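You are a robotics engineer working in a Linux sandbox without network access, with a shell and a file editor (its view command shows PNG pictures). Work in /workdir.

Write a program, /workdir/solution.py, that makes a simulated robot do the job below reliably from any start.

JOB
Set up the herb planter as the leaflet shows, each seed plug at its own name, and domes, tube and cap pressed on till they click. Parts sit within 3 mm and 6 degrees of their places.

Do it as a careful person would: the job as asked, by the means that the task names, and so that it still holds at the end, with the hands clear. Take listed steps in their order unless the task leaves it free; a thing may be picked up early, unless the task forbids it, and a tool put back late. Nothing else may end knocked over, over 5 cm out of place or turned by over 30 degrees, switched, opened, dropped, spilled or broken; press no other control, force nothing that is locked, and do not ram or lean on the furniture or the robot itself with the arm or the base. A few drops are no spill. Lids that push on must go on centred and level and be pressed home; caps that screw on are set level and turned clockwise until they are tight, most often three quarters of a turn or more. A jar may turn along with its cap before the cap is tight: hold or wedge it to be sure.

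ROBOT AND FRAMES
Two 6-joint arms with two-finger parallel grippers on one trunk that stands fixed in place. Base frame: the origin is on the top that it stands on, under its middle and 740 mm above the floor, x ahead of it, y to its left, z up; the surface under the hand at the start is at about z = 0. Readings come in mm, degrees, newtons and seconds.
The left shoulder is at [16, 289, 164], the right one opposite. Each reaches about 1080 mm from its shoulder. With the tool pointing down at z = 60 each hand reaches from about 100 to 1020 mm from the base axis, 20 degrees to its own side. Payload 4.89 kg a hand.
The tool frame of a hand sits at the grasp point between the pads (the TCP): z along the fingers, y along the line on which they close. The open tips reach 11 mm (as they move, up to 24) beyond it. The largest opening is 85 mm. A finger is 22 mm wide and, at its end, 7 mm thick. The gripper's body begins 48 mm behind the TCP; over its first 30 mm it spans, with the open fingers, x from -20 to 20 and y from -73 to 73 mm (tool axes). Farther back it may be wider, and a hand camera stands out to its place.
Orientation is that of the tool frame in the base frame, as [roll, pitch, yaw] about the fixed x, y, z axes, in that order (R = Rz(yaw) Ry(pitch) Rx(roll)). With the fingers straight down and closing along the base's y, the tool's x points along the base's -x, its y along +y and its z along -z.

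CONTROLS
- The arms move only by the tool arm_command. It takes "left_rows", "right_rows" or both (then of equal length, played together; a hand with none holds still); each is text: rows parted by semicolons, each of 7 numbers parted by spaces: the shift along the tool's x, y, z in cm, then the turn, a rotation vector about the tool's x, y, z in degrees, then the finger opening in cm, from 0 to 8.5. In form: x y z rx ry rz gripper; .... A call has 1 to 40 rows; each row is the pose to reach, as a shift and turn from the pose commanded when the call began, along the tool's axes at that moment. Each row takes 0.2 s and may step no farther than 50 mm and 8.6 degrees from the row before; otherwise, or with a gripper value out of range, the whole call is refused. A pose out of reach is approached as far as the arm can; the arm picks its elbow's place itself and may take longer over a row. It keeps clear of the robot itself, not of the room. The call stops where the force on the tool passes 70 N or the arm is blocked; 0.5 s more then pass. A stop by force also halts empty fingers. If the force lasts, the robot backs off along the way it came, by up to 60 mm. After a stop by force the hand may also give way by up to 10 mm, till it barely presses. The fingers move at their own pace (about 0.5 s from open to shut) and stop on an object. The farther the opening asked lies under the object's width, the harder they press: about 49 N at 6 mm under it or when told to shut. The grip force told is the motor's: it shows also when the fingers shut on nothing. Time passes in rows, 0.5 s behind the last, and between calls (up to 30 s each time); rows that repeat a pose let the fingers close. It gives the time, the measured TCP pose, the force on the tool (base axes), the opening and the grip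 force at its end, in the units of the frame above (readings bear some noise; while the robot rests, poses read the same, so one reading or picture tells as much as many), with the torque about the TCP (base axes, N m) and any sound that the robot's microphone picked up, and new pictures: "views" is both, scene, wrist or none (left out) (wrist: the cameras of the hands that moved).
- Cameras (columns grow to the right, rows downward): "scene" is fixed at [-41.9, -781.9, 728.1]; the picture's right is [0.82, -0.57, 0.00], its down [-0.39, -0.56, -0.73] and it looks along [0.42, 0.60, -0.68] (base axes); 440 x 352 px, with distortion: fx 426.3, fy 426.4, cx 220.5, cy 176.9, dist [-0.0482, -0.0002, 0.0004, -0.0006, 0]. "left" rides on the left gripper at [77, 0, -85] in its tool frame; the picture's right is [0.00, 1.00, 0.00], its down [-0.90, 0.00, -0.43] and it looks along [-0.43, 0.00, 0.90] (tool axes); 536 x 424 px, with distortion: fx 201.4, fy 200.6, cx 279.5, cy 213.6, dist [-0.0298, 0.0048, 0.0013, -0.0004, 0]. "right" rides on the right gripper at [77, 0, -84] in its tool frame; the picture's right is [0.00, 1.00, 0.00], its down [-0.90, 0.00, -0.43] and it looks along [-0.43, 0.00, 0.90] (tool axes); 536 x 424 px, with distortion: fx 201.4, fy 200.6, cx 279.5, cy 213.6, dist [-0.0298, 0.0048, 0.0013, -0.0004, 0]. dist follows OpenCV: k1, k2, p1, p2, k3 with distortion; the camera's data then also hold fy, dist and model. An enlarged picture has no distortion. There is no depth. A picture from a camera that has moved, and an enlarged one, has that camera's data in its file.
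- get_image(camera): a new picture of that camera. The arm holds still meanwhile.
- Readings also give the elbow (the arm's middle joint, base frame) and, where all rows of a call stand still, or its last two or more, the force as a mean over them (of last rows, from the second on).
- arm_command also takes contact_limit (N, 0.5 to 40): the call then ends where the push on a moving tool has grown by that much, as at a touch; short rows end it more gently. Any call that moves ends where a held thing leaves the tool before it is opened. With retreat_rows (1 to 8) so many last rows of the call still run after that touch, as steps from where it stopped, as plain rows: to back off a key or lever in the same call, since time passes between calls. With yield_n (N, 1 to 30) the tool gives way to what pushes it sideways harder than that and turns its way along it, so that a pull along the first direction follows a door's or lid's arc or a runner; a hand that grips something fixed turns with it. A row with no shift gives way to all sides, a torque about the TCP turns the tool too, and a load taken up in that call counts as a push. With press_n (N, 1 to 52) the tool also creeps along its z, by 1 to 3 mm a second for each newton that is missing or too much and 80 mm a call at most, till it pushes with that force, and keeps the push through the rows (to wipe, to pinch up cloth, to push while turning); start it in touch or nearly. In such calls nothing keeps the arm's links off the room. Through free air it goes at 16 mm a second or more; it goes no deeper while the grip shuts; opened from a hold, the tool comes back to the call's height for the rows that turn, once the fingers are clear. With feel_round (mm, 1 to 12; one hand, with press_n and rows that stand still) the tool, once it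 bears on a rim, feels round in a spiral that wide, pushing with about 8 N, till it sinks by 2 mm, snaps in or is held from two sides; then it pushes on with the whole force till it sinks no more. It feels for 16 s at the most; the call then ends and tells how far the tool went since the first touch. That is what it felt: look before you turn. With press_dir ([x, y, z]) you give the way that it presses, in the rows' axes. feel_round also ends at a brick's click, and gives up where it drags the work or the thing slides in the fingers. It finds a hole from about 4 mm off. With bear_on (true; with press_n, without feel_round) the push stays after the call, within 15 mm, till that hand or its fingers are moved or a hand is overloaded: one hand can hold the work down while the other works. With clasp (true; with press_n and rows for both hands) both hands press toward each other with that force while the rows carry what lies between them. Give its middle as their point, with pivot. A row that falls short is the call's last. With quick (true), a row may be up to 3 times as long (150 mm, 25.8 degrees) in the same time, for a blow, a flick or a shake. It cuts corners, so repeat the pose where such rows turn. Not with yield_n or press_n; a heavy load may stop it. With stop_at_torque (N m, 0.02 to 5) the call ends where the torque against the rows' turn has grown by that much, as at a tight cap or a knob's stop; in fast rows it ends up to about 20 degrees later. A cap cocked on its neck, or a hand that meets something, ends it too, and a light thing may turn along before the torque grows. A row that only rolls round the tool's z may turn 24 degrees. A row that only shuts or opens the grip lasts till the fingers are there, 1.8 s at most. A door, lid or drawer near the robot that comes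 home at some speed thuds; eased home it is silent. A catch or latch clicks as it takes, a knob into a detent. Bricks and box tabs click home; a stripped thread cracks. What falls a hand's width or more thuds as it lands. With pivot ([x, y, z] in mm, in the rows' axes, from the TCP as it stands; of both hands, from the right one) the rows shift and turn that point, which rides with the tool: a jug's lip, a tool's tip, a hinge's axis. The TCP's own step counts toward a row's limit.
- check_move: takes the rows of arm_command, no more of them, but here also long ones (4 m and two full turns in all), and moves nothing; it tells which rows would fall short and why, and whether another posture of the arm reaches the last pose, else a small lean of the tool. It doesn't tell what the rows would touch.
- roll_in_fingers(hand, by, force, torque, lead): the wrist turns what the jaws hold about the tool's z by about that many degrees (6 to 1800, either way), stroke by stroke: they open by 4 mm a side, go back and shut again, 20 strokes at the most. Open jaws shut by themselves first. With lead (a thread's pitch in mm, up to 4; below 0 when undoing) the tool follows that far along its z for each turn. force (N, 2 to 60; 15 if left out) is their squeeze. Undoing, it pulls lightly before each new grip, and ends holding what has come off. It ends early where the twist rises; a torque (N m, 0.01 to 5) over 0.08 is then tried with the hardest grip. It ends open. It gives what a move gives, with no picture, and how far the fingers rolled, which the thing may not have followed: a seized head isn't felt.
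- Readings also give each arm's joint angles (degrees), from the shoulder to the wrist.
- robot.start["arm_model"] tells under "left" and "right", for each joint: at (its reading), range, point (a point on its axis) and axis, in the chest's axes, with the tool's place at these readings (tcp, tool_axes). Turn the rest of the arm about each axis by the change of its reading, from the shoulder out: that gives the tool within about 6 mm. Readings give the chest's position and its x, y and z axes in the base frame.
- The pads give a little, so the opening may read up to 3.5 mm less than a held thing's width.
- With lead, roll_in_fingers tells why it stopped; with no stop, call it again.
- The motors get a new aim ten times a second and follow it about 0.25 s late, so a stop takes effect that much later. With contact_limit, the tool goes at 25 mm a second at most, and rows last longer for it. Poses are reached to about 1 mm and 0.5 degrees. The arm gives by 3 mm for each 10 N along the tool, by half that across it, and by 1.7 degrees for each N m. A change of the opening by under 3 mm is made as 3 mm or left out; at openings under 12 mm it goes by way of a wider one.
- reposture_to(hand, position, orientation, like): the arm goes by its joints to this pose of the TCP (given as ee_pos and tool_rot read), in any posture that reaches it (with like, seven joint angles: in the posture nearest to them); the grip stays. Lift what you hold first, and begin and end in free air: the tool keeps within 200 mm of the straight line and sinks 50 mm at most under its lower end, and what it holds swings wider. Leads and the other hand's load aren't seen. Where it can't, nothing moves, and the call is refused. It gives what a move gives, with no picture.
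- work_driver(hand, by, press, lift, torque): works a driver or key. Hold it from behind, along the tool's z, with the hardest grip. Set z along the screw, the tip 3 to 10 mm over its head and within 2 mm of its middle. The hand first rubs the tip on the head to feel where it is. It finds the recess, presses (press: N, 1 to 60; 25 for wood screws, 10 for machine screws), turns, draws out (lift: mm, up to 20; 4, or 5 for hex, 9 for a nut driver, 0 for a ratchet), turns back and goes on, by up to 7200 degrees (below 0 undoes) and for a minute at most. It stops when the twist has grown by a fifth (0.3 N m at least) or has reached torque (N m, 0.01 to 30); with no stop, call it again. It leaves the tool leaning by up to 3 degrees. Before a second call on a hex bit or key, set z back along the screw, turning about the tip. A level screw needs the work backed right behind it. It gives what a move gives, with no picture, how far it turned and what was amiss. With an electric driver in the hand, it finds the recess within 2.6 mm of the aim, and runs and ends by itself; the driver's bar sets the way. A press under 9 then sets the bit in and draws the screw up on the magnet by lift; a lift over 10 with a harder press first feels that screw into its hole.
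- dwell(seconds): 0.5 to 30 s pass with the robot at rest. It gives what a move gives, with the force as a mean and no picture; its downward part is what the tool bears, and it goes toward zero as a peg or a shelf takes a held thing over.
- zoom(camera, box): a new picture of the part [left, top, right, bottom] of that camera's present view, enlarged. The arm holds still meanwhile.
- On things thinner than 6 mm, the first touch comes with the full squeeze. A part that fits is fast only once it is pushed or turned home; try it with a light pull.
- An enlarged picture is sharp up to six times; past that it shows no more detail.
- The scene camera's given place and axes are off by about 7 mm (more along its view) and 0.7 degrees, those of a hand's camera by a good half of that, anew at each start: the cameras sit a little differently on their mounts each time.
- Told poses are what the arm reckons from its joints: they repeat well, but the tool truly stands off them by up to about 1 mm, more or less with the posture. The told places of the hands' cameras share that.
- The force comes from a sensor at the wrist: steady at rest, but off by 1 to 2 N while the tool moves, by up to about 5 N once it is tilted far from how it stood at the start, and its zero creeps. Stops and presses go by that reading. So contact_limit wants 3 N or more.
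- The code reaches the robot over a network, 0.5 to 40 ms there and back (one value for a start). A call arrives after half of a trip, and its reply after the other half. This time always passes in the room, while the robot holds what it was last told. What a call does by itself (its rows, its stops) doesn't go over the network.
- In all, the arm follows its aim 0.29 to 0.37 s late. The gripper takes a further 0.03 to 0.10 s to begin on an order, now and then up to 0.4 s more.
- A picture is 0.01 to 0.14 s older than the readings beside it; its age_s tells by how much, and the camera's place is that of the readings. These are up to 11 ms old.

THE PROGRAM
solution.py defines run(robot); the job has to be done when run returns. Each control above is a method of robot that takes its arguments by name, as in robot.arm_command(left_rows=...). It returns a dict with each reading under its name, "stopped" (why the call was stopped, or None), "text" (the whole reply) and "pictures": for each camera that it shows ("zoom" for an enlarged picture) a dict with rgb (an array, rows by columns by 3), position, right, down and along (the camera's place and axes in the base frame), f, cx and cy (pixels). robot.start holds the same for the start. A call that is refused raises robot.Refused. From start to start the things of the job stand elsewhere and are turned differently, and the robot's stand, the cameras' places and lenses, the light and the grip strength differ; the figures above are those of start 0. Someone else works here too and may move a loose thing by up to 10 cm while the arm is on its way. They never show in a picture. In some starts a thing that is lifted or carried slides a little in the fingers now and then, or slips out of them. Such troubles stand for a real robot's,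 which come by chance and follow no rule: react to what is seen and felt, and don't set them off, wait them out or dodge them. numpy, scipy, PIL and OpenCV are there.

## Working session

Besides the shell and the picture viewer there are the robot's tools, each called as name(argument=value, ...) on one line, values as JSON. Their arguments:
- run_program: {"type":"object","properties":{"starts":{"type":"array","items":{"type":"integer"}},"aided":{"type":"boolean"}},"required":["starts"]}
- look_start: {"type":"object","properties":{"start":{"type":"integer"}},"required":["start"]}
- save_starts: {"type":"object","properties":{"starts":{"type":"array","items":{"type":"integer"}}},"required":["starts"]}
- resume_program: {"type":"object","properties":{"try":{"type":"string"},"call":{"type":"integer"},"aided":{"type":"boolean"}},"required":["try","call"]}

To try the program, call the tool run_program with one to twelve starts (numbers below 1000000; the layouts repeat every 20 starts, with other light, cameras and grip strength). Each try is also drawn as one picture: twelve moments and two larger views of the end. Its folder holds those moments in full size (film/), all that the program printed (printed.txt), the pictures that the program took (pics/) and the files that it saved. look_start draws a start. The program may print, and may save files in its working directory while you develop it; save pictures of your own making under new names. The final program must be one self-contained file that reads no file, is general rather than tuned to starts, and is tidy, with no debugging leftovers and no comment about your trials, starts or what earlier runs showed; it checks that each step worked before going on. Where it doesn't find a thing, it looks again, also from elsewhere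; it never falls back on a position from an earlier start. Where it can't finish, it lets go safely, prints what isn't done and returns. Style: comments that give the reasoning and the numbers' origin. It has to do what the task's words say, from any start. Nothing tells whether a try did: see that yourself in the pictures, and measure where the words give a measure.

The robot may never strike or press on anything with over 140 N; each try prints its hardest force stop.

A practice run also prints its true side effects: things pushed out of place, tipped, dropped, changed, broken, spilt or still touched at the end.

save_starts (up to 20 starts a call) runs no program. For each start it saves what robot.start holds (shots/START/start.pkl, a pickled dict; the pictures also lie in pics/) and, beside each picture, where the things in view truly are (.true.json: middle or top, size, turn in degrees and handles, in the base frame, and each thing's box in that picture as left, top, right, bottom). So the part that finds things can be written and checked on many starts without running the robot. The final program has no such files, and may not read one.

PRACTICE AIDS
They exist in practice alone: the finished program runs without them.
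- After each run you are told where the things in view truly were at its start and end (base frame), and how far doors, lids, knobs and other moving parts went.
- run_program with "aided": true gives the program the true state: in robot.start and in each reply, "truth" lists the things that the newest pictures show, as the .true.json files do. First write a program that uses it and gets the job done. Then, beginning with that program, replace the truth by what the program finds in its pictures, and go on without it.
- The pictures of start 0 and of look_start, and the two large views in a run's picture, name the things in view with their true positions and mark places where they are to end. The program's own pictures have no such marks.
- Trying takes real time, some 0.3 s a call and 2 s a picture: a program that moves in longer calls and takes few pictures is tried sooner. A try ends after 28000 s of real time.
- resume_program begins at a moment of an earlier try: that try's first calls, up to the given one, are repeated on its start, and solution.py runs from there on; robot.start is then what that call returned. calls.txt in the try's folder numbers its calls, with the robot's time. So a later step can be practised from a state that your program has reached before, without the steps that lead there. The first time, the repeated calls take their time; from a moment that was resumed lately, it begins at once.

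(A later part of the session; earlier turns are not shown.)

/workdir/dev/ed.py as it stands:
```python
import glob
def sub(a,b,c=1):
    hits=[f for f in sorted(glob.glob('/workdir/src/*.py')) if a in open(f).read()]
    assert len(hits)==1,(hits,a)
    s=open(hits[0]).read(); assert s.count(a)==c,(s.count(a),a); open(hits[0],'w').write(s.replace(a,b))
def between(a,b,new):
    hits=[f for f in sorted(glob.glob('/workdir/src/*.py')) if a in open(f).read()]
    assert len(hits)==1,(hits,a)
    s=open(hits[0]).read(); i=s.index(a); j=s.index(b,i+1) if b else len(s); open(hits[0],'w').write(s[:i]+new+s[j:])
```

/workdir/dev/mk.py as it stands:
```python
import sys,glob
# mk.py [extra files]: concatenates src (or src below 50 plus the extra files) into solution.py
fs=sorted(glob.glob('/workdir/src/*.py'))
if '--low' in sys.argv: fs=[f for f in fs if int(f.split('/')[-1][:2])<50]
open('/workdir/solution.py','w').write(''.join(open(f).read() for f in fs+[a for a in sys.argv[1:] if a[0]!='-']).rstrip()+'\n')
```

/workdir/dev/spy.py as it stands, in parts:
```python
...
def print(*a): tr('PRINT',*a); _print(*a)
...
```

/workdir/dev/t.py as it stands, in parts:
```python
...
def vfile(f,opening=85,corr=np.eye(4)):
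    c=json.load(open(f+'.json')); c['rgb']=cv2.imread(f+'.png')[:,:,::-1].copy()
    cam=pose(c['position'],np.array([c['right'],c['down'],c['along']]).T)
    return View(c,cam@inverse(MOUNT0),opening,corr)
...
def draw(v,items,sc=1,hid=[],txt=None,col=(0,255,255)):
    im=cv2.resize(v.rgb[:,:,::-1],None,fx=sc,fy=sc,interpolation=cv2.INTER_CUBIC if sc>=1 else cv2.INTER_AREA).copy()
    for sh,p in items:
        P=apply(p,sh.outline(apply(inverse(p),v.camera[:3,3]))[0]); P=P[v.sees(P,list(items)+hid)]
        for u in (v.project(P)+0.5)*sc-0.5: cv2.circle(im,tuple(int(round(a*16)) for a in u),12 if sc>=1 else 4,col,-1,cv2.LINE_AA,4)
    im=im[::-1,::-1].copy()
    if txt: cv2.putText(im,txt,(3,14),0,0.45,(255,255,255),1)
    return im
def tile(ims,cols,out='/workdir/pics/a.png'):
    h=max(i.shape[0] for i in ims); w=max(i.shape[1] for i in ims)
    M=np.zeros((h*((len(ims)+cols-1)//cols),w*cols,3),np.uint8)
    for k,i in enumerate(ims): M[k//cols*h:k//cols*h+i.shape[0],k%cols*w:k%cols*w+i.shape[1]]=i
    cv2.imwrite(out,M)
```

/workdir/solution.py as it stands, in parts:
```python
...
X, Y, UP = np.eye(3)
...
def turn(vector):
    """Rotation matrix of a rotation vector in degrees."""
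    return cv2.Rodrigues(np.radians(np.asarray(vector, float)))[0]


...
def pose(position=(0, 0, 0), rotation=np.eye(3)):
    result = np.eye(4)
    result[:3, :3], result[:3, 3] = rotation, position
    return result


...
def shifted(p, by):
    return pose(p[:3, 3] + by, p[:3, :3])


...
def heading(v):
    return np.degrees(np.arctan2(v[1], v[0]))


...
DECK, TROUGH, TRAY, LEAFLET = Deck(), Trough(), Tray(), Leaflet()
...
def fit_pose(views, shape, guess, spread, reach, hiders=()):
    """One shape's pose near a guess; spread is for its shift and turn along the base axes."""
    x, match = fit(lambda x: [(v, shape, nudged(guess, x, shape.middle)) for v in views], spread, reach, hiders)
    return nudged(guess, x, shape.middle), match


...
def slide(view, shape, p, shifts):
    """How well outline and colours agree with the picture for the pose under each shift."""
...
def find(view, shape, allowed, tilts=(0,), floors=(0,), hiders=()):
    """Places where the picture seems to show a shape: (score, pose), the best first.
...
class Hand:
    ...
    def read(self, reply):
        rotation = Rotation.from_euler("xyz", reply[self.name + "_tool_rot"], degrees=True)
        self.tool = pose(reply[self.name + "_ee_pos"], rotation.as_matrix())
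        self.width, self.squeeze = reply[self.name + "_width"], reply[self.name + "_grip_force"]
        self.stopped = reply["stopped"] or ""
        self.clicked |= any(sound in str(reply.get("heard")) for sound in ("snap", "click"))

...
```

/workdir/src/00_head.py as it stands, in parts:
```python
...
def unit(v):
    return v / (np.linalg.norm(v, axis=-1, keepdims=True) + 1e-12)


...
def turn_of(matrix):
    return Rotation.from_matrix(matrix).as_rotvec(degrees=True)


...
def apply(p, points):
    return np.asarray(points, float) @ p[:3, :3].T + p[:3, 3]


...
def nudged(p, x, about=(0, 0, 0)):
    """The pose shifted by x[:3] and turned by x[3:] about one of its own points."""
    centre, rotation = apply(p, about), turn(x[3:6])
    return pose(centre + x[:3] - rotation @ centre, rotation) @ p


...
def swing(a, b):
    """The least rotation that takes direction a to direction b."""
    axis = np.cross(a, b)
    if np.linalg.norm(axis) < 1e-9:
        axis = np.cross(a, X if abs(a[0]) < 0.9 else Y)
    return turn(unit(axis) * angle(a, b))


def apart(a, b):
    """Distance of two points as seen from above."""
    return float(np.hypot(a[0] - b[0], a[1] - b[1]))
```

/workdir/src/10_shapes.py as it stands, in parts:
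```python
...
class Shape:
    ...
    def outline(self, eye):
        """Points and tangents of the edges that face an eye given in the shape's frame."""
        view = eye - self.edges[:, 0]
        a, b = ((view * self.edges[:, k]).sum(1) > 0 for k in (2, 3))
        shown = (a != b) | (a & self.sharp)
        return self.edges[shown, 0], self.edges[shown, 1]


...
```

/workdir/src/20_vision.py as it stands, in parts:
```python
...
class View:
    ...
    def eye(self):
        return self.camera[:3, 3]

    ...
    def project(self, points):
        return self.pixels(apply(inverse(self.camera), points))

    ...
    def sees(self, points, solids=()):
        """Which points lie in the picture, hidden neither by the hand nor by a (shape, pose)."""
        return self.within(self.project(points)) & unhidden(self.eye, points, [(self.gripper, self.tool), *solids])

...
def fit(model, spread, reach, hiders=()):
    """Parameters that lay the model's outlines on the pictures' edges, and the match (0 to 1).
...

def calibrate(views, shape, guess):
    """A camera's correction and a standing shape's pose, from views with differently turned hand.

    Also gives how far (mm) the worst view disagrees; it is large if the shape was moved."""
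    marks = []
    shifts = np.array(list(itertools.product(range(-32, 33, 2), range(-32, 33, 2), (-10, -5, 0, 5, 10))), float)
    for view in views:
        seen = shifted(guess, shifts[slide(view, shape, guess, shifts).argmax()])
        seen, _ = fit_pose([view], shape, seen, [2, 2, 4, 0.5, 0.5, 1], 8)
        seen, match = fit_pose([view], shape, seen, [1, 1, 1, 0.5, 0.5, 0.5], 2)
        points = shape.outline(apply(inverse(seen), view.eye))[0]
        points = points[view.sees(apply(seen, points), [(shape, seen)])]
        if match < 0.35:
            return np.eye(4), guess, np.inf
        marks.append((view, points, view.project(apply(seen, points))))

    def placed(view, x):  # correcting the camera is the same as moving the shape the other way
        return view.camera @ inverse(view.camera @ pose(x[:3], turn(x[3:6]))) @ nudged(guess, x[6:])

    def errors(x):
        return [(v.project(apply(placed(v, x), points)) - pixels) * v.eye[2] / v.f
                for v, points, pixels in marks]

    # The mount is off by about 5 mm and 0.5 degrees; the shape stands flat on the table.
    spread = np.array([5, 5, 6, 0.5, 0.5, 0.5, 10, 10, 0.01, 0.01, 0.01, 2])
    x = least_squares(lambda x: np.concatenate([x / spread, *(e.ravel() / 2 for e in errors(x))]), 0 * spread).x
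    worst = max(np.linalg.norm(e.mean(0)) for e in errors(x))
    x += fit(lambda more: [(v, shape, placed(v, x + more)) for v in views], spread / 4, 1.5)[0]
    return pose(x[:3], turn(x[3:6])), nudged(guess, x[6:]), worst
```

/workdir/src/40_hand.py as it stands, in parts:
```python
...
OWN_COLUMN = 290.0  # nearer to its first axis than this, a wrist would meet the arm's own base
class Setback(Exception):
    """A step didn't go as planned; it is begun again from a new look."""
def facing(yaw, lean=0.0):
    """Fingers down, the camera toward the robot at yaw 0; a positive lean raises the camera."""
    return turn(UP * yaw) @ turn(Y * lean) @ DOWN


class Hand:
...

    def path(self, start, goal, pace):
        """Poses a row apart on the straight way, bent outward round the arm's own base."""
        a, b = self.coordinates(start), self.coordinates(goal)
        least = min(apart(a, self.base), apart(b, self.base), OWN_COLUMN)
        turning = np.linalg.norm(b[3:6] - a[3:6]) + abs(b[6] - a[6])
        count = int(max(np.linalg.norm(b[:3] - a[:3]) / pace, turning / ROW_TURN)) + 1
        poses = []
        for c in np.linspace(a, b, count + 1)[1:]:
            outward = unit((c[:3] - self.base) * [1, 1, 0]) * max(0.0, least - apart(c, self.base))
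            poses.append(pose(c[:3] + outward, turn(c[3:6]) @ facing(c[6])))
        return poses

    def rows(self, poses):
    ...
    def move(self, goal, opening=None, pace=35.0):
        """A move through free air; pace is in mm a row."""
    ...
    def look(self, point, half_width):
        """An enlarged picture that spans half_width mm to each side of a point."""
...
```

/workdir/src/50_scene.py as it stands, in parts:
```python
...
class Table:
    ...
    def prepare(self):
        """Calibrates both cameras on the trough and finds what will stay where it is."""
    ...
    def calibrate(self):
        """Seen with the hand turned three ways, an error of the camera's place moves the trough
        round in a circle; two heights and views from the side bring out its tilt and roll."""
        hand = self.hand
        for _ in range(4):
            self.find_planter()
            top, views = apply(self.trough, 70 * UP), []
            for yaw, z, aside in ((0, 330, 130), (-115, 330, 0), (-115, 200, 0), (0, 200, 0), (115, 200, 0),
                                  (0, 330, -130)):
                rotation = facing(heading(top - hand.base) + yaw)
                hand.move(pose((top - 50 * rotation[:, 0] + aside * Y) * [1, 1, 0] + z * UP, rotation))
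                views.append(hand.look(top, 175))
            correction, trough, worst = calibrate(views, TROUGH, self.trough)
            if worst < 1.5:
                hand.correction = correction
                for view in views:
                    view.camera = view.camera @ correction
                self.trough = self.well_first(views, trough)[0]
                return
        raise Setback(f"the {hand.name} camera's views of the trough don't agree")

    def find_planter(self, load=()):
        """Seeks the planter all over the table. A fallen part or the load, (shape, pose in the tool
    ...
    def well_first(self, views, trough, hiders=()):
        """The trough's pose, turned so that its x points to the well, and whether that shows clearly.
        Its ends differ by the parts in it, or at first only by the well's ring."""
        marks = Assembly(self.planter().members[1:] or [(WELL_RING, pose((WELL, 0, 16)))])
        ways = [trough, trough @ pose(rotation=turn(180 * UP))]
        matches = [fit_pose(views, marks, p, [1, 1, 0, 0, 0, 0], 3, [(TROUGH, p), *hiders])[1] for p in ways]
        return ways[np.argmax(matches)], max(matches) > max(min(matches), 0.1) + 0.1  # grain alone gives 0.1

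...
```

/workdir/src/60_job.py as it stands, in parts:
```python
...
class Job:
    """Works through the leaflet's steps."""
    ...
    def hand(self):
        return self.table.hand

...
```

run_program(starts=[100,101,102,103,104,105,106,107,108,109])

```text
start 100: the program ran to its end; ended at 576 s after 369 calls; force stops 0; side effects: none; picture: runs/021_start100/film.png
truly, at the start (base frame, mm): herb trough middle [320.0, -151.0, 40.0], turned 6.0 degrees; cork float middle [309.0, 72.0, 53.0], turned -89.0 degrees; oak pot deck middle [503.0, 155.0, 22.0], turned -89.0 degrees; seed cup middle [397.0, 238.0, 35.0], turned -89.0 degrees; basil seed plug middle [297.0, -508.0, 29.0], turned -117.0 degrees; seed cup middle [398.0, 156.0, 35.0], turned -89.0 degrees; chives seed plug middle [255.0, -341.0, 29.0], turned -33.0 degrees; seed cup middle [433.0, -32.0, 31.0], turned -25.0 degrees; thyme seed plug middle [293.0, -428.0, 29.0], turned -37.0 degrees; seed dome middle [384.0, -343.0, 22.0], turned -87.0 degrees; seed dome middle [388.0, -423.0, 22.0], turned -87.0 degrees; seed dome middle [392.0, -503.0, 22.0], turned -87.0 degrees; water level tube middle [307.0, 222.0, 32.0], turned -89.0 degrees; filler cap middle [488.0, -418.0, 13.0], turned -87.0 degrees; second herb planter tray middle [388.0, -423.0, 6.0], turned -87.0 degrees; herb planter leaflet middle [685.0, -157.0, 133.0], turned -88.0 degrees
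truly, at the end (base frame, mm): herb trough middle [320.0, -151.0, 40.0], turned 6.0 degrees; cork float middle [409.0, -142.0, 65.0], turned -83.0 degrees; oak pot deck middle [320.0, -152.0, 76.0], turned 6.0 degrees; seed cup middle [299.0, -153.0, 71.0], turned -85.0 degrees; seed cup middle [237.0, -159.0, 71.0], turned -85.0 degrees; seed cup middle [361.0, -148.0, 71.0], turned 11.0 degrees; seed dome middle [361.0, -148.0, 114.0], turned -92.0 degrees; seed dome middle [299.0, -153.0, 114.0], turned -61.0 degrees; water level tube middle [410.0, -143.0, 100.0], turned -95.0 degrees; filler cap middle [410.0, -143.0, 128.0], turned -71.0 degrees; blue t-shirt middle [399.0, 405.0, 39.0], its own corners (two of the hem, then the upper outer ends) [[403.0, 328.0, 7.0], [372.0, 411.0, 2.0], [499.0, 425.0, 1.0], [327.0, 349.0, 3.0]], the middle of its top edge [474.0, 466.0, 7.0], 15% lying open; second herb planter tray middle [388.0, -423.0, 6.0], turned -87.0 degrees
The planter is set up.

start 101: the program ran to its end; ended at 579 s after 387 calls; force stops 0; side effects: none; picture: runs/021_start101/film.png
truly, at the start (base frame, mm): herb trough middle [330.0, -87.0, 40.0], turned -96.0 degrees; cork float middle [255.0, 125.0, 53.0], turned -90.0 degrees; oak pot deck middle [466.0, 203.0, 22.0], turned -105.0 degrees; seed cup middle [345.0, 290.0, 35.0], turned -90.0 degrees; basil seed plug middle [255.0, -465.0, 29.0], turned -120.0 degrees; seed cup middle [345.0, 208.0, 35.0], turned -90.0 degrees; chives seed plug middle [202.0, -197.0, 25.0], turned -175.0 degrees; seed cup middle [463.0, -48.0, 31.0], turned 9.0 degrees; thyme seed plug middle [255.0, -385.0, 29.0], turned -40.0 degrees; seed dome middle [316.0, -306.0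, 22.0], turned 16.0 degrees; seed dome middle [350.0, -385.0, 22.0], turned -90.0 degrees; seed dome middle [350.0, -465.0, 22.0], turned -90.0 degrees; water level tube middle [255.0, 275.0, 32.0], turned -90.0 degrees; filler cap middle [450.0, -385.0, 13.0], turned -90.0 degrees; herb planter leaflet middle [635.0, -90.0, 133.0], turned -90.0 degrees; second herb planter tray middle [350.0, -385.0, 6.0], turned -90.0 degrees
truly, at the end (base frame, mm): herb trough middle [330.0, -87.0, 40.0], turned -96.0 degrees; cork float middle [320.0, -176.0, 65.0], turned -96.0 degrees; oak pot deck middle [330.0, -87.0, 76.0], turned -96.0 degrees; seed cup middle [333.0, -65.0, 71.0], turned -126.0 degrees; seed cup middle [326.0, -126.0, 71.0], turned -56.0 degrees; seed dome middle [333.0, -65.0, 114.0], turned 40.0 degrees; seed dome middle [326.0, -126.0, 114.0], turned -96.0 degrees; seed dome middle [339.0, -3.0, 114.0], turned -26.0 degrees; water level tube middle [320.0, -177.0, 100.0], turned -146.0 degrees; filler cap middle [320.0, -177.0, 128.0], turned -36.0 degrees; blue t-shirt middle [349.0, 456.0, 39.0], its own corners (two of the hem, then the upper outer ends) [[353.0, 378.0, 7.0], [322.0, 461.0, 2.0], [448.0, 475.0, 1.0], [277.0, 399.0, 3.0]], the middle of its top edge [424.0, 516.0, 7.0], 15% lying open; second herb planter tray middle [350.0, -385.0, 6.0], turned -90.0 degrees
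dome 3: it isn't where it was seen
The planter is set up.

start 102: the program ran to its end; ended at 596 s after 388 calls; force stops 0; side effects: none; picture: runs/021_start102/film.png
truly, at the start (base frame, mm): herb trough middle [407.0, -132.0, 40.0], turned -173.0 degrees; cork float middle [300.0, 122.0, 53.0], turned -89.0 degrees; oak pot deck middle [565.0, 229.0, 17.0], turned -152.0 degrees; seed cup middle [387.0, 289.0, 35.0], turned -89.0 degrees; basil seed plug middle [291.0, -465.0, 29.0], turned -123.0 degrees; seed cup middle [389.0, 207.0, 35.0], turned -89.0 degrees; chives seed plug middle [296.0, -278.0, 29.0], turned -162.0 degrees; seed cup middle [517.0, -19.0, 31.0], turned -162.0 degrees; thyme seed plug middle [295.0, -385.0, 29.0], turned -43.0 degrees; seed dome middle [393.0, -309.0, 22.0], turned -93.0 degrees; seed dome middle [390.0, -389.0, 22.0], turned -93.0 degrees; seed dome middle [386.0, -469.0, 22.0], turned -93.0 degrees; water level tube middle [297.0, 272.0, 32.0], turned -89.0 degrees; filler cap middle [490.0, -394.0, 13.0], turned -93.0 degrees; first herb planter tray middle [394.0, 204.0, 8.0], turned -89.0 degrees; herb planter leaflet middle [675.0, -98.0, 133.0], turned -90.0 degrees
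truly, at the end (base frame, mm): herb trough middle [407.0, -132.0, 40.0], turned -173.0 degrees; cork float middle [317.0, -143.0, 65.0], turned -91.0 degrees; oak pot deck middle [407.0, -131.0, 76.0], turned -173.0 degrees; seed cup middle [430.0, -128.0, 71.0], turned -71.0 degrees; seed cup middle [491.0, -122.0, 71.0], turned -82.0 degrees; seed cup middle [368.0, -136.0, 71.0], turned -155.0 degrees; seed dome middle [491.0, -122.0, 114.0], turned -95.0 degrees; seed dome middle [368.0, -136.0, 114.0], turned -76.0 degrees; seed dome middle [430.0, -128.0, 114.0], turned -106.0 degrees; water level tube middle [318.0, -142.0, 100.0], turned -91.0 degrees; filler cap middle [318.0, -142.0, 128.0], turned -75.0 degrees; blue t-shirt middle [399.0, 455.0, 39.0], its own corners (two of the hem, then the upper outer ends) [[403.0, 378.0, 7.0], [372.0, 461.0, 2.0], [499.0, 475.0, 1.0], [327.0, 399.0, 3.0]], the middle of its top edge [474.0, 516.0, 7.0], 15% lying open; second herb planter tray middle [390.0, -389.0, 6.0], turned -93.0 degrees
cap: it isn't where it was seen
The planter is set up.

start 103: the program ran to its end; ended at 572 s after 367 calls; force stops 0; side effects: none; picture: runs/021_start103/film.png
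truly, at the start (base frame, mm): herb trough middle [269.0, -80.0, 40.0], turned -93.0 degrees; oak pot deck middle [397.0, 210.0, 22.0], turned -89.0 degrees; seed cup middle [290.0, 294.0, 35.0], turned -89.0 degrees; basil seed plug middle [203.0, -460.0, 29.0], turned -121.0 degrees; seed cup middle [292.0, 212.0, 35.0], turned -89.0 degrees; chives seed plug middle [204.0, -314.0, 29.0], turned 100.0 degrees; seed cup middle [398.0, -82.0, 31.0], turned 138.0 degrees; thyme seed plug middle [204.0, -380.0, 29.0], turned -41.0 degrees; seed dome middle [300.0, -301.0, 22.0], turned -91.0 degrees; seed dome middle [299.0, -381.0, 22.0], turned -91.0 degrees; seed dome middle [298.0, -461.0, 22.0], turned -91.0 degrees; filler cap middle [399.0, -382.0, 13.0], turned -91.0 degrees; herb planter leaflet middle [574.0, -46.0, 133.0], turned -89.0 degrees; first herb planter tray middle [297.0, 209.0, 8.0], turned -89.0 degrees; second herb planter tray middle [299.0, -381.0, 6.0], turned -91.0 degrees; blue t-shirt middle [299.0, 456.0, 39.0], its own corners (two of the hem, then the upper outer ends) [[303.0, 378.0, 7.0], [272.0, 461.0, 2.0], [398.0, 475.0, 1.0], [227.0, 399.0, 3.0]], the middle of its top edge [374.0, 516.0, 7.0], 15% lying open
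truly, at the end (base frame, mm): herb trough middle [269.0, -80.0, 40.0], turned -93.0 degrees; cork float middle [264.0, -170.0, 65.0], turned -92.0 degrees; oak pot deck middle [268.0, -80.0, 76.0], turned -93.0 degrees; seed cup middle [270.0, -58.0, 71.0], turned -133.0 degrees; seed cup middle [274.0, 4.0, 71.0], turned -104.0 degrees; seed cup middle [267.0, -119.0, 71.0], turned 72.0 degrees; seed dome middle [267.0, -119.0, 114.0], turned -82.0 degrees; water level tube middle [264.0, -170.0, 100.0], turned -143.0 degrees; filler cap middle [264.0, -170.0, 128.0], turned -34.0 degrees; blue t-shirt middle [299.0, 456.0, 39.0], its own corners (two of the hem, then the upper outer ends) [[303.0, 378.0, 7.0], [272.0, 461.0, 2.0], [398.0, 475.0, 1.0], [227.0, 399.0, 3.0]], the middle of its top edge [374.0, 516.0, 7.0], 15% lying open; second herb planter tray middle [299.0, -381.0, 6.0], turned -91.0 degrees
The planter is set up.

start 104: the program ran to its end; ended at 631 s after 395 calls; force stops 0; side effects: none; picture: runs/021_start104/film.png
truly, at the start (base frame, mm): herb trough middle [334.0, -127.0, 40.0], turned -90.0 degrees; cork float middle [254.0, 77.0, 53.0], turned -88.0 degrees; oak pot deck middle [446.0, 165.0, 22.0], turned -88.0 degrees; seed cup middle [338.0, 246.0, 35.0], turned -88.0 degrees; basil seed plug middle [260.0, -532.0, 29.0], turned -120.0 degrees; seed cup middle [341.0, 164.0, 35.0], turned -88.0 degrees; chives seed plug middle [217.0, -224.0, 25.0], turned -163.0 degrees; seed cup middle [457.0, -249.0, 31.0], turned -170.0 degrees; thyme seed plug middle [261.0, -452.0, 29.0], turned -40.0 degrees; seed dome middle [329.0, -349.0, 22.0], turned 147.0 degrees; seed dome middle [356.0, -453.0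, 22.0], turned -90.0 degrees; seed dome middle [355.0, -533.0, 22.0], turned -90.0 degrees; water level tube middle [248.0, 227.0, 32.0], turned -88.0 degrees; filler cap middle [456.0, -453.0, 13.0], turned -90.0 degrees; herb planter leaflet middle [638.0, -135.0, 133.0], turned -90.0 degrees; first herb planter tray middle [346.0, 161.0, 8.0], turned -88.0 degrees
truly, at the end (base frame, mm): herb trough middle [334.0, -127.0, 40.0], turned -90.0 degrees; cork float middle [335.0, -217.0, 65.0], turned -88.0 degrees; oak pot deck middle [334.0, -128.0, 76.0], turned -90.0 degrees; seed cup middle [335.0, -44.0, 71.0], turned -98.0 degrees; seed cup middle [335.0, -168.0, 71.0], turned -127.0 degrees; seed cup middle [335.0, -105.0, 71.0], turned -140.0 degrees; seed dome middle [335.0, -105.0, 114.0], turned 118.0 degrees; seed dome middle [335.0, -44.0, 114.0], turned -50.0 degrees; seed dome middle [335.0, -168.0, 114.0], turned -10.0 degrees; water level tube middle [334.0, -218.0, 100.0], turned -117.0 degrees; filler cap middle [334.0, -218.0, 128.0], turned -30.0 degrees; blue t-shirt middle [349.0, 406.0, 39.0], its own corners (two of the hem, then the upper outer ends) [[353.0, 328.0, 7.0], [322.0, 411.0, 2.0], [448.0, 425.0, 1.0], [277.0, 349.0, 3.0]], the middle of its top edge [424.0, 466.0, 7.0], 15% lying open; second herb planter tray middle [356.0, -453.0, 6.0], turned -90.0 degrees
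cup 3: it isn't where it was seen
The planter is set up.

start 105: the program ran to its end; ended at 608 s after 392 calls; force stops 0; side effects: none; picture: runs/021_start105/film.png
truly, at the start (base frame, mm): herb trough middle [299.0, -91.0, 40.0], turned -178.0 degrees; cork float middle [253.0, 152.0, 53.0], turned -92.0 degrees; oak pot deck middle [451.0, 224.0, 22.0], turned -92.0 degrees; seed cup middle [350.0, 313.0, 35.0], turned -92.0 degrees; basil seed plug middle [255.0, -415.0, 29.0], turned -120.0 degrees; seed cup middle [346.0, 231.0, 35.0], turned -92.0 degrees; chives seed plug middle [255.0, -255.0, 29.0], turned -80.0 degrees; seed cup middle [368.0, 128.0, 35.0], turned -171.0 degrees; thyme seed plug middle [255.0, -335.0, 29.0], turned -40.0 degrees; seed dome middle [320.0, -235.0, 22.0], turned -64.0 degrees; seed dome middle [350.0, -335.0, 22.0], turned -90.0 degrees; seed dome middle [350.0, -415.0, 22.0], turned -90.0 degrees; water level tube middle [259.0, 302.0, 32.0], turned -92.0 degrees; filler cap middle [450.0, -335.0, 13.0], turned -90.0 degrees; herb planter leaflet middle [635.0, -41.0, 133.0], turned -91.0 degrees; second herb planter tray middle [350.0, -335.0, 6.0], turned -90.0 degrees
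truly, at the end (base frame, mm): herb trough middle [299.0, -91.0, 40.0], turned -178.0 degrees; cork float middle [209.0, -95.0, 65.0], turned -100.0 degrees; oak pot deck middle [299.0, -91.0, 76.0], turned -178.0 degrees; seed cup middle [321.0, -90.0, 71.0], turned -69.0 degrees; seed cup middle [384.0, -87.0, 71.0], turned -79.0 degrees; seed cup middle [260.0, -94.0, 71.0], turned -169.0 degrees; seed dome middle [321.0, -90.0, 114.0], turned -111.0 degrees; seed dome middle [260.0, -94.0, 114.0], turned -77.0 degrees; seed dome middle [384.0, -87.0, 114.0], turned -97.0 degrees; water level tube middle [209.0, -95.0, 100.0], turned -119.0 degrees; filler cap middle [209.0, -95.0, 128.0], turned -58.0 degrees; blue t-shirt middle [349.0, 506.0, 39.0], its own corners (two of the hem, then the upper outer ends) [[353.0, 428.0, 7.0], [322.0, 511.0, 2.0], [448.0, 525.0, 1.0], [277.0, 449.0, 3.0]], the middle of its top edge [424.0, 566.0, 7.0], 15% lying open; second herb planter tray middle [350.0, -335.0, 6.0], turned -90.0 degrees
tube: it isn't where it was seen
The planter is set up.

start 106: the program ran to its end; ended at 594 s after 383 calls; force stops 0; side effects: none; picture: runs/021_start106/film.png
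truly, at the start (base frame, mm): herb trough middle [233.0, -24.0, 40.0], turned 2.0 degrees; cork float middle [191.0, 133.0, 53.0], turned -92.0 degrees; oak pot deck middle [388.0, 207.0, 22.0], turned -92.0 degrees; seed cup middle [286.0, 295.0, 35.0], turned -92.0 degrees; basil seed plug middle [201.0, -458.0, 29.0], turned -121.0 degrees; chives seed plug middle [188.0, -267.0, 29.0], turned 69.0 degrees; seed cup middle [368.0, -137.0, 31.0], turned -52.0 degrees; thyme seed plug middle [203.0, -378.0, 29.0], turned -41.0 degrees; seed dome middle [315.0, -285.0, 22.0], turned -141.0 degrees; seed dome middle [298.0, -381.0, 22.0], turned -91.0 degrees; seed dome middle [295.0, -461.0, 22.0], turned -92.0 degrees; filler cap middle [397.0, -383.0, 13.0], turned -92.0 degrees; herb planter leaflet middle [579.0, -82.0, 133.0], turned -90.0 degrees; blue t-shirt middle [299.0, 455.0, 39.0], its own corners (two of the hem, then the upper outer ends) [[303.0, 378.0, 7.0], [272.0, 461.0, 2.0], [399.0, 475.0, 1.0], [227.0, 399.0, 3.0]], the middle of its top edge [374.0, 516.0, 7.0], 15% lying open; second herb planter tray middle [298.0, -381.0, 6.0], turned -91.0 degrees
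truly, at the end (base frame, mm): herb trough middle [233.0, -24.0, 40.0], turned 2.0 degrees; cork float middle [322.0, -22.0, 65.0], turned -90.0 degrees; oak pot deck middle [234.0, -24.0, 76.0], turned 1.0 degrees; seed cup middle [211.0, -25.0, 71.0], turned -80.0 degrees; seed cup middle [150.0, -26.0, 71.0], turned -90.0 degrees; seed cup middle [274.0, -23.0, 71.0], turned -65.0 degrees; seed dome middle [150.0, -26.0, 114.0], turned -158.0 degrees; seed dome middle [274.0, -23.0, 114.0], turned -60.0 degrees; seed dome middle [211.0, -25.0, 114.0], turned -60.0 degrees; water level tube middle [324.0, -22.0, 100.0], turned -100.0 degrees; filler cap middle [324.0, -22.0, 128.0], turned -60.0 degrees; blue t-shirt middle [299.0, 455.0, 39.0], its own corners (two of the hem, then the upper outer ends) [[303.0, 378.0, 7.0], [272.0, 461.0, 2.0], [399.0, 475.0, 1.0], [227.0, 399.0, 3.0]], the middle of its top edge [374.0, 516.0, 7.0], 15% lying open; second herb planter tray middle [298.0, -381.0, 6.0], turned -91.0 degrees
cup 3: it isn't where it was seen
The planter is set up.

start 107: the program ran to its end; ended at 156 s after 77 calls; force stops 0; side effects: none; picture: runs/021_start107/film.png
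truly, at the start (base frame, mm): herb trough middle [301.0, -100.0, 40.0], turned -87.0 degrees; cork float middle [215.0, 136.0, 53.0], turned -89.0 degrees; oak pot deck middle [408.0, 220.0, 22.0], turned -89.0 degrees; seed cup middle [301.0, 303.0, 35.0], turned -89.0 degrees; basil seed plug middle [204.0, -467.0, 29.0], turned -120.0 degrees; seed cup middle [303.0, 221.0, 35.0], turned -89.0 degrees; chives seed plug middle [198.0, -273.0, 29.0], turned 168.0 degrees; seed cup middle [418.0, -78.0, 31.0], turned -165.0 degrees; thyme seed plug middle [204.0, -387.0, 29.0], turned -40.0 degrees; seed dome middle [299.0, -307.0, 22.0], turned -90.0 degrees; seed dome middle [299.0, -387.0, 22.0], turned -90.0 degrees; seed dome middle [299.0, -467.0, 22.0], turned -90.0 degrees; filler cap middle [399.0, -387.0, 13.0], turned -90.0 degrees; herb planter leaflet middle [585.0, -90.0, 133.0], turned -90.0 degrees; second herb planter tray middle [299.0, -387.0, 6.0], turned -90.0 degrees; first herb planter tray middle [308.0, 218.0, 8.0], turned -89.0 degrees
truly, at the end (base frame, mm): herb trough middle [301.0, -100.0, 40.0], turned -87.0 degrees; oak pot deck middle [408.0, 220.0, 22.0], turned -89.0 degrees; basil seed plug middle [204.0, -467.0, 29.0], turned -120.0 degrees; chives seed plug middle [198.0, -273.0, 29.0], turned 168.0 degrees; seed cup middle [418.0, -78.0, 31.0], turned -165.0 degrees; thyme seed plug middle [204.0, -387.0, 29.0], turned -40.0 degrees; seed dome middle [299.0, -307.0, 22.0], turned -90.0 degrees; seed dome middle [299.0, -387.0, 22.0], turned -90.0 degrees; seed dome middle [299.0, -467.0, 22.0], turned -90.0 degrees; filler cap middle [399.0, -387.0, 13.0], turned -90.0 degrees; second herb planter tray middle [299.0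, -387.0, 6.0], turned -90.0 degrees
Giving up: Setback("the left camera's views of the trough don't agree")
Not done: float, deck, cup 1, cup 2, cup 3, green plug, purple plug, yellow plug, dome 1, dome 2, dome 3, tube, cap

start 108: the program ran to its end; ended at 594 s after 399 calls; force stops 0; side effects: none; picture: runs/021_start108/film.png
truly, at the start (base frame, mm): herb trough middle [316.0, -86.0, 40.0], turned -144.0 degrees; cork float middle [316.0, 137.0, 53.0], turned -91.0 degrees; oak pot deck middle [476.0, 188.0, 22.0], turned 89.0 degrees; seed cup middle [407.0, 301.0, 35.0], turned -91.0 degrees; basil seed plug middle [309.0, -459.0, 29.0], turned -116.0 degrees; seed cup middle [407.0, 219.0, 35.0], turned -91.0 degrees; chives seed plug middle [257.0, -311.0, 29.0], turned 158.0 degrees; seed cup middle [507.0, -8.0, 31.0], turned 92.0 degrees; thyme seed plug middle [304.0, -379.0, 29.0], turned -36.0 degrees; seed dome middle [393.0, -293.0, 22.0], turned -86.0 degrees; seed dome middle [399.0, -373.0, 22.0], turned -86.0 degrees; seed dome middle [404.0, -452.0, 22.0], turned -86.0 degrees; water level tube middle [317.0, 287.0, 32.0], turned -91.0 degrees; filler cap middle [498.0, -366.0, 13.0], turned -86.0 degrees; herb planter leaflet middle [685.0, -90.0, 133.0], turned -90.0 degrees; first herb planter tray middle [412.0, 216.0, 8.0], turned -91.0 degrees
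truly, at the end (base frame, mm): herb trough middle [316.0, -86.0, 40.0], turned -144.0 degrees; cork float middle [243.0, -139.0, 65.0], turned -94.0 degrees; oak pot deck middle [316.0, -86.0, 76.0], turned -144.0 degrees; seed cup middle [284.0, -109.0, 71.0], turned -59.0 degrees; seed cup middle [384.0, -36.0, 71.0], turned -84.0 degrees; seed cup middle [334.0, -73.0, 71.0], turned 151.0 degrees; seed dome middle [384.0, -36.0, 114.0], turned -90.0 degrees; seed dome middle [334.0, -73.0, 114.0], turned -60.0 degrees; seed dome middle [284.0, -109.0, 114.0], turned -30.0 degrees; water level tube middle [243.0, -139.0, 100.0], turned -64.0 degrees; filler cap middle [243.0, -139.0, 128.0], turned -60.0 degrees; blue t-shirt middle [399.0, 455.0, 39.0], its own corners (two of the hem, then the upper outer ends) [[403.0, 378.0, 7.0], [372.0, 461.0, 2.0], [499.0, 475.0, 1.0], [327.0, 399.0, 3.0]], the middle of its top edge [474.0, 516.0, 7.0], 15% lying open; second herb planter tray middle [399.0, -373.0, 6.0], turned -86.0 degrees
cup 2: it isn't where it was seen
The planter is set up.

start 109: the program ran to its end; ended at 575 s after 370 calls; force stops 0; side effects: none; picture: runs/021_start109/film.png
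truly, at the start (base frame, mm): herb trough middle [363.0, -98.0, 40.0], turned 98.0 degrees; cork float middle [305.0, 125.0, 53.0], turned -90.0 degrees; oak pot deck middle [500.0, 205.0, 22.0], turned -90.0 degrees; seed cup middle [395.0, 290.0, 35.0], turned -90.0 degrees; basil seed plug middle [291.0, -483.0, 29.0], turned -118.0 degrees; seed cup middle [395.0, 208.0, 35.0], turned -90.0 degrees; chives seed plug middle [286.0, -323.0, 29.0], turned -78.0 degrees; seed cup middle [498.0, -79.0, 31.0], turned 147.0 degrees; thyme seed plug middle [288.0, -403.0, 29.0], turned -38.0 degrees; seed dome middle [394.0, -292.0, 22.0], turned -173.0 degrees; seed dome middle [383.0, -400.0, 22.0], turned -88.0 degrees; seed dome middle [386.0, -480.0, 22.0], turned -88.0 degrees; water level tube middle [305.0, 275.0, 32.0], turned -90.0 degrees; filler cap middle [483.0, -396.0, 13.0], turned -88.0 degrees; first herb planter tray middle [400.0, 205.0, 8.0], turned -90.0 degrees; herb planter leaflet middle [685.0, -90.0, 133.0], turned -90.0 degrees
truly, at the end (base frame, mm): herb trough middle [363.0, -98.0, 40.0], turned 98.0 degrees; cork float middle [351.0, -8.0, 65.0], turned -92.0 degrees; oak pot deck middle [363.0, -97.0, 76.0], turned 98.0 degrees; seed cup middle [367.0, -119.0, 71.0], turned -153.0 degrees; seed cup middle [374.0, -180.0, 71.0], turned -152.0 degrees; seed cup middle [358.0, -57.0, 71.0], turned -174.0 degrees; seed dome middle [374.0, -180.0, 114.0], turned 145.0 degrees; seed dome middle [367.0, -119.0, 114.0], turned -31.0 degrees; seed dome middle [358.0, -57.0, 114.0], turned -1.0 degrees; water level tube middle [351.0, -8.0, 100.0], turned -133.0 degrees; filler cap middle [351.0, -8.0, 128.0], turned -20.0 degrees;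 blue t-shirt middle [399.0, 455.0, 39.0], its own corners (two of the hem, then the upper outer ends) [[403.0, 378.0, 7.0], [372.0, 461.0, 2.0], [499.0, 475.0, 1.0], [327.0, 399.0, 3.0]], the middle of its top edge [474.0, 516.0, 7.0], 15% lying open; second herb planter tray middle [383.0, -400.0, 6.0], turned -88.0 degrees
The planter is set up.
```

```bash
cd /workdir && cp solution.py dev/final_v1.py && ls runs/021_start107/pics | grep -c png; ls runs/021_start107/pics | head -8; cat > dev/e13.py <<'E'
exec(open('/workdir/dev/t.py').read())
F=[f[:-4] for f in sorted(glob.glob('runs/021_start107/pics/*zoom*.png'))]
print(len(F))
T=pose((301,-100,0),turn(UP*-87))
ims=[]
shifts = np.array(list(itertools.product(range(-32, 33, 2), range(-32, 33, 2), (-10, -5, 0, 5, 10))), float)
for k in range(8,15):
    v=vfile(F[k])
    if k==8:
        f=find(v,TROUGH,lambda P:P[:,0]>70); p=f[0][1]
        T=fit_pose([v],TROUGH,shifted(p,-UP*p[2,3]),[3,3,0,0,0,1],6)[0]; print(f[0][0],T[:3,3],heading(T[:3,0])); continue
    s=shifts[slide(v,TROUGH,T,shifts).argmax()]; p=shifted(T,s)
    p,m1=fit_pose([v],TROUGH,p,[2,2,4,.5,.5,1],8); p,m=fit_pose([v],TROUGH,p,[1,1,1,.5,.5,.5],2)
    print(k,s,p[:3,3],round(m1,2),round(m,2),round(v.grain,4)); ims.append(draw(v,[(TROUGH,p)],0.62,txt='%.2f'%m))
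tile(ims,3)
E
python dev/e13.py
```

```text
39
000_left.json
000_left.png
000_right.json
000_right.png
000_scene.json
000_scene.png
006_zoom.json
006_zoom.png
36
0.8589604333541181 [ 297.87 -101.3     0.  ] 93.39397359990843
9 [ 2.  2. -5.] [298.59 -98.64  -2.81] 0.83 0.83 0.0041
10 [ 4.  2. -5.] [302.63 -99.67  -3.04] 0.82 0.82 0.0052
11 [ 4.  2. -5.] [ 302.74 -100.32   -3.06] 0.76 0.76 0.0056
12 [ 2.  2. -5.] [299.3  -98.27  -3.23] 0.79 0.79 0.0043
13 [0. 0. 0.] [ 298.88 -102.02   -3.49] 0.78 0.78 0.0046
14 [0. 2. 0.] [298.34 -99.34  -3.61] 0.62 0.62 0.0042
```

View /workdir/pics/a.png

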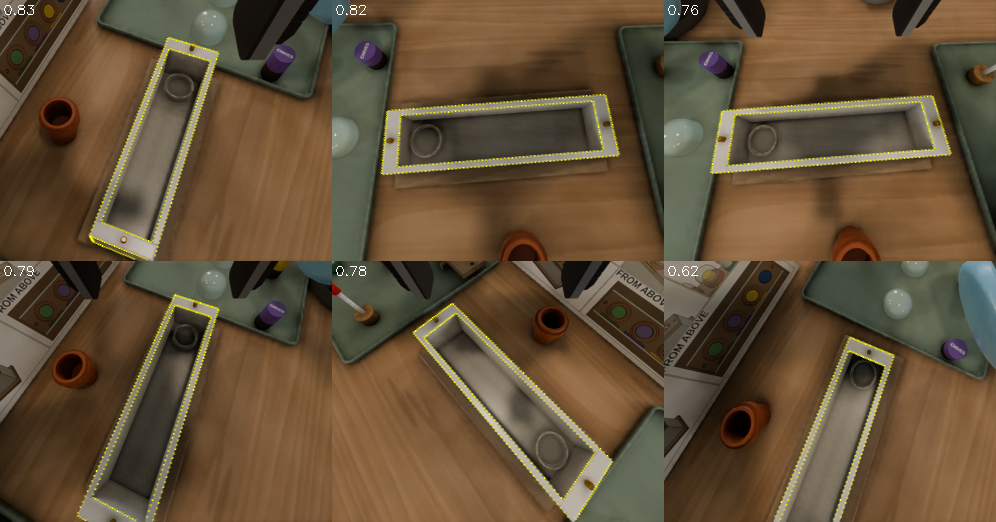

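```bash
cd /workdir && cat > dev/e14.py <<'E'
exec(open('/workdir/dev/t.py').read())
F=[f[:-4] for f in sorted(glob.glob('runs/021_start107/pics/*zoom*.png'))]
_fp=fit_pose
def fit_pose(*a):
    r=_fp(*a)
    if VERB and a[4]==2: print('    ',r[0][:3,3],turn_of(swing(UP,r[0][:3,2]))[:2],round(r[1],2))
    return r
_ls=least_squares
def least_squares(f,x):
    r=_ls(f,x); print('  ls',r.x,r.cost,r.nfev,r.status); return r
for k in (8,15):
    VERB=0; v=vfile(F[k]); p=find(v,TROUGH,lambda P:P[:,0]>70)[0][1]
    T=fit_pose([v],TROUGH,shifted(p,-UP*p[2,3]),[3,3,0,0,0,1],6)[0]
    if heading(T[:3,0])>0: T=T@pose(rotation=turn(180*UP))
    VERB=1; c,t,w=calibrate([vfile(f) for f in F[k+1:k+7]],TROUGH,T); print(k,c[:3,3],t[:3,3],w)
E
python dev/e14.py
```

```text
     [298.59 -98.64  -2.81] [-0.06  0.74] 0.83
     [302.63 -99.67  -3.04] [ 0.36 -0.33] 0.82
     [ 302.74 -100.32   -3.06] [ 0.46 -0.25] 0.76
     [299.31 -98.27  -3.24] [0.05 0.27] 0.79
     [ 298.9  -102.02   -3.5 ] [-0.15  0.15] 0.78
     [ 299.58 -115.2    -4.  ] [-0.13  0.01] 0.62
  ls [-5.12 13.26 -4.58  1.94  1.24  0.22  3.61 -0.6   0.    0.04  0.    0.29] 10388.055881754368 8 2
8 [-3.05 11.24 -0.55] [ 301.61 -100.58    0.  ] 13.077003089188779
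     [298.47 -98.63  -2.67] [-0.04  0.8 ] 0.82
     [302.43 -99.88  -3.14] [ 0.37 -0.26] 0.82
     [ 302.58 -100.36   -3.16] [ 0.5  -0.15] 0.78
     [299.24 -98.16  -3.39] [0.01 0.28] 0.79
     [ 298.9  -102.09   -3.5 ] [-0.13  0.19] 0.8
     [ 299.7  -115.17   -3.99] [-0.09  0.02] 0.62
  ls [-4.94 13.35 -4.59  1.96  1.21  0.17  3.6  -0.41  0.    0.05  0.    0.35] 10338.280618010227 8 2
15 [-2.62  9.97 -0.34] [301.32 -99.77   0.  ] 13.060138423693035
```

```bash
cd /workdir && cat > /tmp/e.py <<'E'
exec(open('/workdir/dev/ed.py').read())
between('''def calibrate(views, shape, guess):''',None,'''def calibrate(views, shape, guess):
    """A camera's correction and a standing shape's pose, from views with differently turned hand.

    A view that cuts off one end of the shape can mistake the edges at the other, so five views
    that agree to 1.5 mm will do. Without them, as when the shape was moved, it gives None."""
    marks = []
    shifts = np.array(list(itertools.product(range(-32, 33, 2), range(-32, 33, 2), (-10, -5, 0, 5, 10))), float)
    for view in views:
        seen = shifted(guess, shifts[slide(view, shape, guess, shifts).argmax()])
        seen, _ = fit_pose([view], shape, seen, [2, 2, 4, 0.5, 0.5, 1], 8)
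        seen, match = fit_pose([view], shape, seen, [1, 1, 1, 0.5, 0.5, 0.5], 2)
        points = shape.outline(apply(inverse(seen), view.eye))[0]
        points = points[view.sees(apply(seen, points), [(shape, seen)])]
        if match > 0.35:
            marks.append((view, points, view.project(apply(seen, points))))

    def placed(view, x):  # correcting the camera is the same as moving the shape the other way
        return view.camera @ inverse(view.camera @ pose(x[:3], turn(x[3:6]))) @ nudged(guess, x[6:])

    def errors(x, kept):
        return [(v.project(apply(placed(v, x), points)) - pixels) * v.eye[2] / v.f for v, points, pixels in kept]

    def residuals(x, kept):
        return np.concatenate([x / spread, *(e.ravel() / 2 for e in errors(x, kept))])

    # The mount is off by about 5 mm and 0.5 degrees; the shape stands flat on the table.
    spread = np.array([5, 5, 6, 0.5, 0.5, 0.5, 10, 10, 0.01, 0.01, 0.01, 2])
    for kept in (some for count in range(len(marks), 4, -1) for some in itertools.combinations(marks, count)):
        x = least_squares(residuals, 0 * spread, args=(kept,)).x
        if max(np.linalg.norm(e.mean(0)) for e in errors(x, kept)) < 1.5:
            x += fit(lambda more: [(v, shape, placed(v, x + more)) for v in views], spread / 4, 1.5)[0]
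            return pose(x[:3], turn(x[3:6])), nudged(guess, x[6:])
    return None


''')
between('''        hand = self.hand
        for _ in range(4):''','''        raise Setback(f"the {hand.name} camera's views''','''        hand = self.hand
        for twist in (0, 25, -25, 12, -12):  # each attempt looks from other sides
            self.find_planter()
            top, views = apply(self.trough, TROUGH.height * UP), []
            for yaw, z, aside in ((0, 330, 130), (-115, 330, 0), (-115, 200, 0), (0, 200, 0), (115, 200, 0),
                                  (0, 330, -130)):
                rotation = facing(heading(top - hand.base) + yaw + twist)
                tool = pose((top - 50 * rotation[:, 0] + aside * Y) * [1, 1, 0] + z * UP, rotation)
                hand.move(pose(hand.clear_of_base(tool[:3, 3], OWN_COLUMN), rotation))
                views.append(hand.look(top, 175))
            calibration = calibrate(views, TROUGH, self.trough)
            if calibration:
                hand.correction, trough = calibration
                for view in views:
                    view.camera = view.camera @ hand.correction
                self.trough = self.well_first(views, trough)[0]
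                return
''')
sub('''        poses = []
        for c in np.linspace(a, b, count + 1)[1:]:
            outward = unit((c[:3] - self.base) * [1, 1, 0]) * max(0.0, least - apart(c, self.base))
            poses.append(pose(c[:3] + outward, turn(c[3:6]) @ facing(c[6])))
        return poses
''','''        return [pose(self.clear_of_base(c[:3], least), turn(c[3:6]) @ facing(c[6]))
                for c in np.linspace(a, b, count + 1)[1:]]
''')
sub('''    def path(self, start, goal, pace):''','''    def clear_of_base(self, point, least):
        """The point, moved outward if it is nearer than `least` to the arm's first axis."""
        return point + unit((point - self.base) * [1, 1, 0]) * max(0.0, least - apart(point, self.base))

    def path(self, start, goal, pace):''')
sub('''                tool = pose((top - 50 * rotation[:, 0] + aside * Y) * [1, 1, 0] + z * UP, rotation)
                hand.move(pose(hand.clear_of_base(tool[:3, 3], OWN_COLUMN), rotation))
''','''                position = (top - 50 * rotation[:, 0] + aside * Y) * [1, 1, 0] + z * UP
                hand.move(pose(hand.clear_of_base(position, OWN_COLUMN), rotation))
''')
E
python /tmp/e.py; cat > dev/e15.py <<'E'
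exec(open('/workdir/dev/t.py').read())
_ls=least_squares; N=[]
def least_squares(f,x,args): N.append(len(args[0])); return _ls(f,x,args=args)
for d in sorted(glob.glob('runs/021_*')):
  F=[f[:-4] for f in sorted(glob.glob(d+'/pics/*zoom*.png'))]
  for k in (0,8):
    v=vfile(F[k]); p=find(v,TROUGH,lambda P:(P[:,0]>70)&(P[:,0]<480))[0][1]
    T=fit_pose([v],TROUGH,shifted(p,-UP*p[2,3]),[3,3,0,0,0,1],6)[0]
    if heading(T[:3,0])>0: T=T@pose(rotation=turn(180*UP))
    V=[vfile(f) for f in F[k+1:k+7]]; N.clear(); r=calibrate(V,TROUGH,T); n=list(N); o=''
    if r and k==8 and d[-1] in '067':   # how much does leaving a view out change a point near the TCP?
        at=np.array([0,30,120.]); o=[round(float(np.linalg.norm(apply(calibrate(V[:j]+V[j+1:],TROUGH,r[1])[0],at)-apply(r[0],at))),1) if calibrate(V[:j]+V[j+1:],TROUGH,r[1]) else None for j in range(6)]
    print(d[-3:],k,n,r and r[0][:3,3].round(1),r and r[1][:2,3].round(1),o)
E
timeout 570 python dev/e15.py
```

```text
100 0 [6] [-3.2 -1.2 -2.1] [ 319.7 -151.5] 
100 8 [6] [-1.3  1.5 10.2] [ 320.3 -151.3] [0.3, 0.0, 0.2, 0.1, 0.1, 0.2]
101 0 [6] [-4.2  0.9  2.3] [329.6 -87. ] 
101 8 [6] [-3.   1.5 -4.6] [329.4 -87. ] 
102 0 [6] [-1.5  3.9 -9.2] [ 406.3 -132.3] 
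102 8 [6] [0.4 2.2 2.2] [ 406.8 -132.2] 
103 0 [6] [0.8 0.9 0.1] [269.2 -79.4] 
103 8 [6] [2.  0.1 1.7] [268.4 -78.9] 
104 0 [6] [-0.6 -3.3  3.9] [ 333.9 -126.6] 
104 8 [6] [-2.5  0.9 -9.2] [ 334.6 -128.3] 
105 0 [6] [-0.9  2.5  0.9] [298.5 -91.3] 
105 8 [6] [-0.2 -3.9  7.3] [298.8 -91.3] 
106 0 [6] [2.8 0.3 6.1] [233.1 -24. ] 
106 8 [6] [4.1 3.6 3.1] [233.2 -24.2] [0.5, 0.1, 0.3, 0.4, 0.2, 0.5]
107 0 [6] [ 1.9 -1.7 -3.2] [ 300.1 -100.2] 
107 8 [6, 5] [-1.   3.2 -2. ] [ 300.3 -100.3] [None, None, None, None, None, 0.3]
108 0 [6] [-0.1  4.   8.2] [315.8 -86.2] 
108 8 [6] [ 0.   2.2 -2.2] [315.3 -86.3] 
109 0 [6] [-1.6 -1.1 -6.5] [362.4 -97.6] 
109 8 [6] [-0.7 -1.8 -0.2] [362.4 -96.9] 
```

```bash
cd /workdir && cat > dev/cal.py <<'E'


_cal=calibrate; _n=[0]
def calibrate(*a):
    r=_cal(*a); _n[0]+=1; print(r and r[0][:3,3].round(1),end=' ')
    return r if _n[0]%5==0 else None
Job.work=lambda j:j.table.prepare()
E
python dev/mk.py dev/cal.py; ls runs/021_start103/film | tail -4; python - <<'E'
import glob,cv2,numpy as np
ims=[]
for d in sorted(glob.glob('/workdir/runs/021_*')):
    if d.endswith('107'): continue
    F=sorted(glob.glob(d+'/pics/*zoom*.png'))
    im=cv2.imread(sorted(glob.glob(d+'/film/*'))[-1]); print(d[-3:],im.shape,end=' ')
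E
```

```text
08_303s.png
09_380s.png
10_469s.png
11_572s.png
100 (400, 640, 3) 101 (400, 640, 3) 102 (400, 640, 3) 103 (400, 640, 3) 104 (400, 640, 3) 105 (400, 640, 3) 106 (400, 640, 3) 108 (400, 640, 3) 109 (400, 640, 3) 
```

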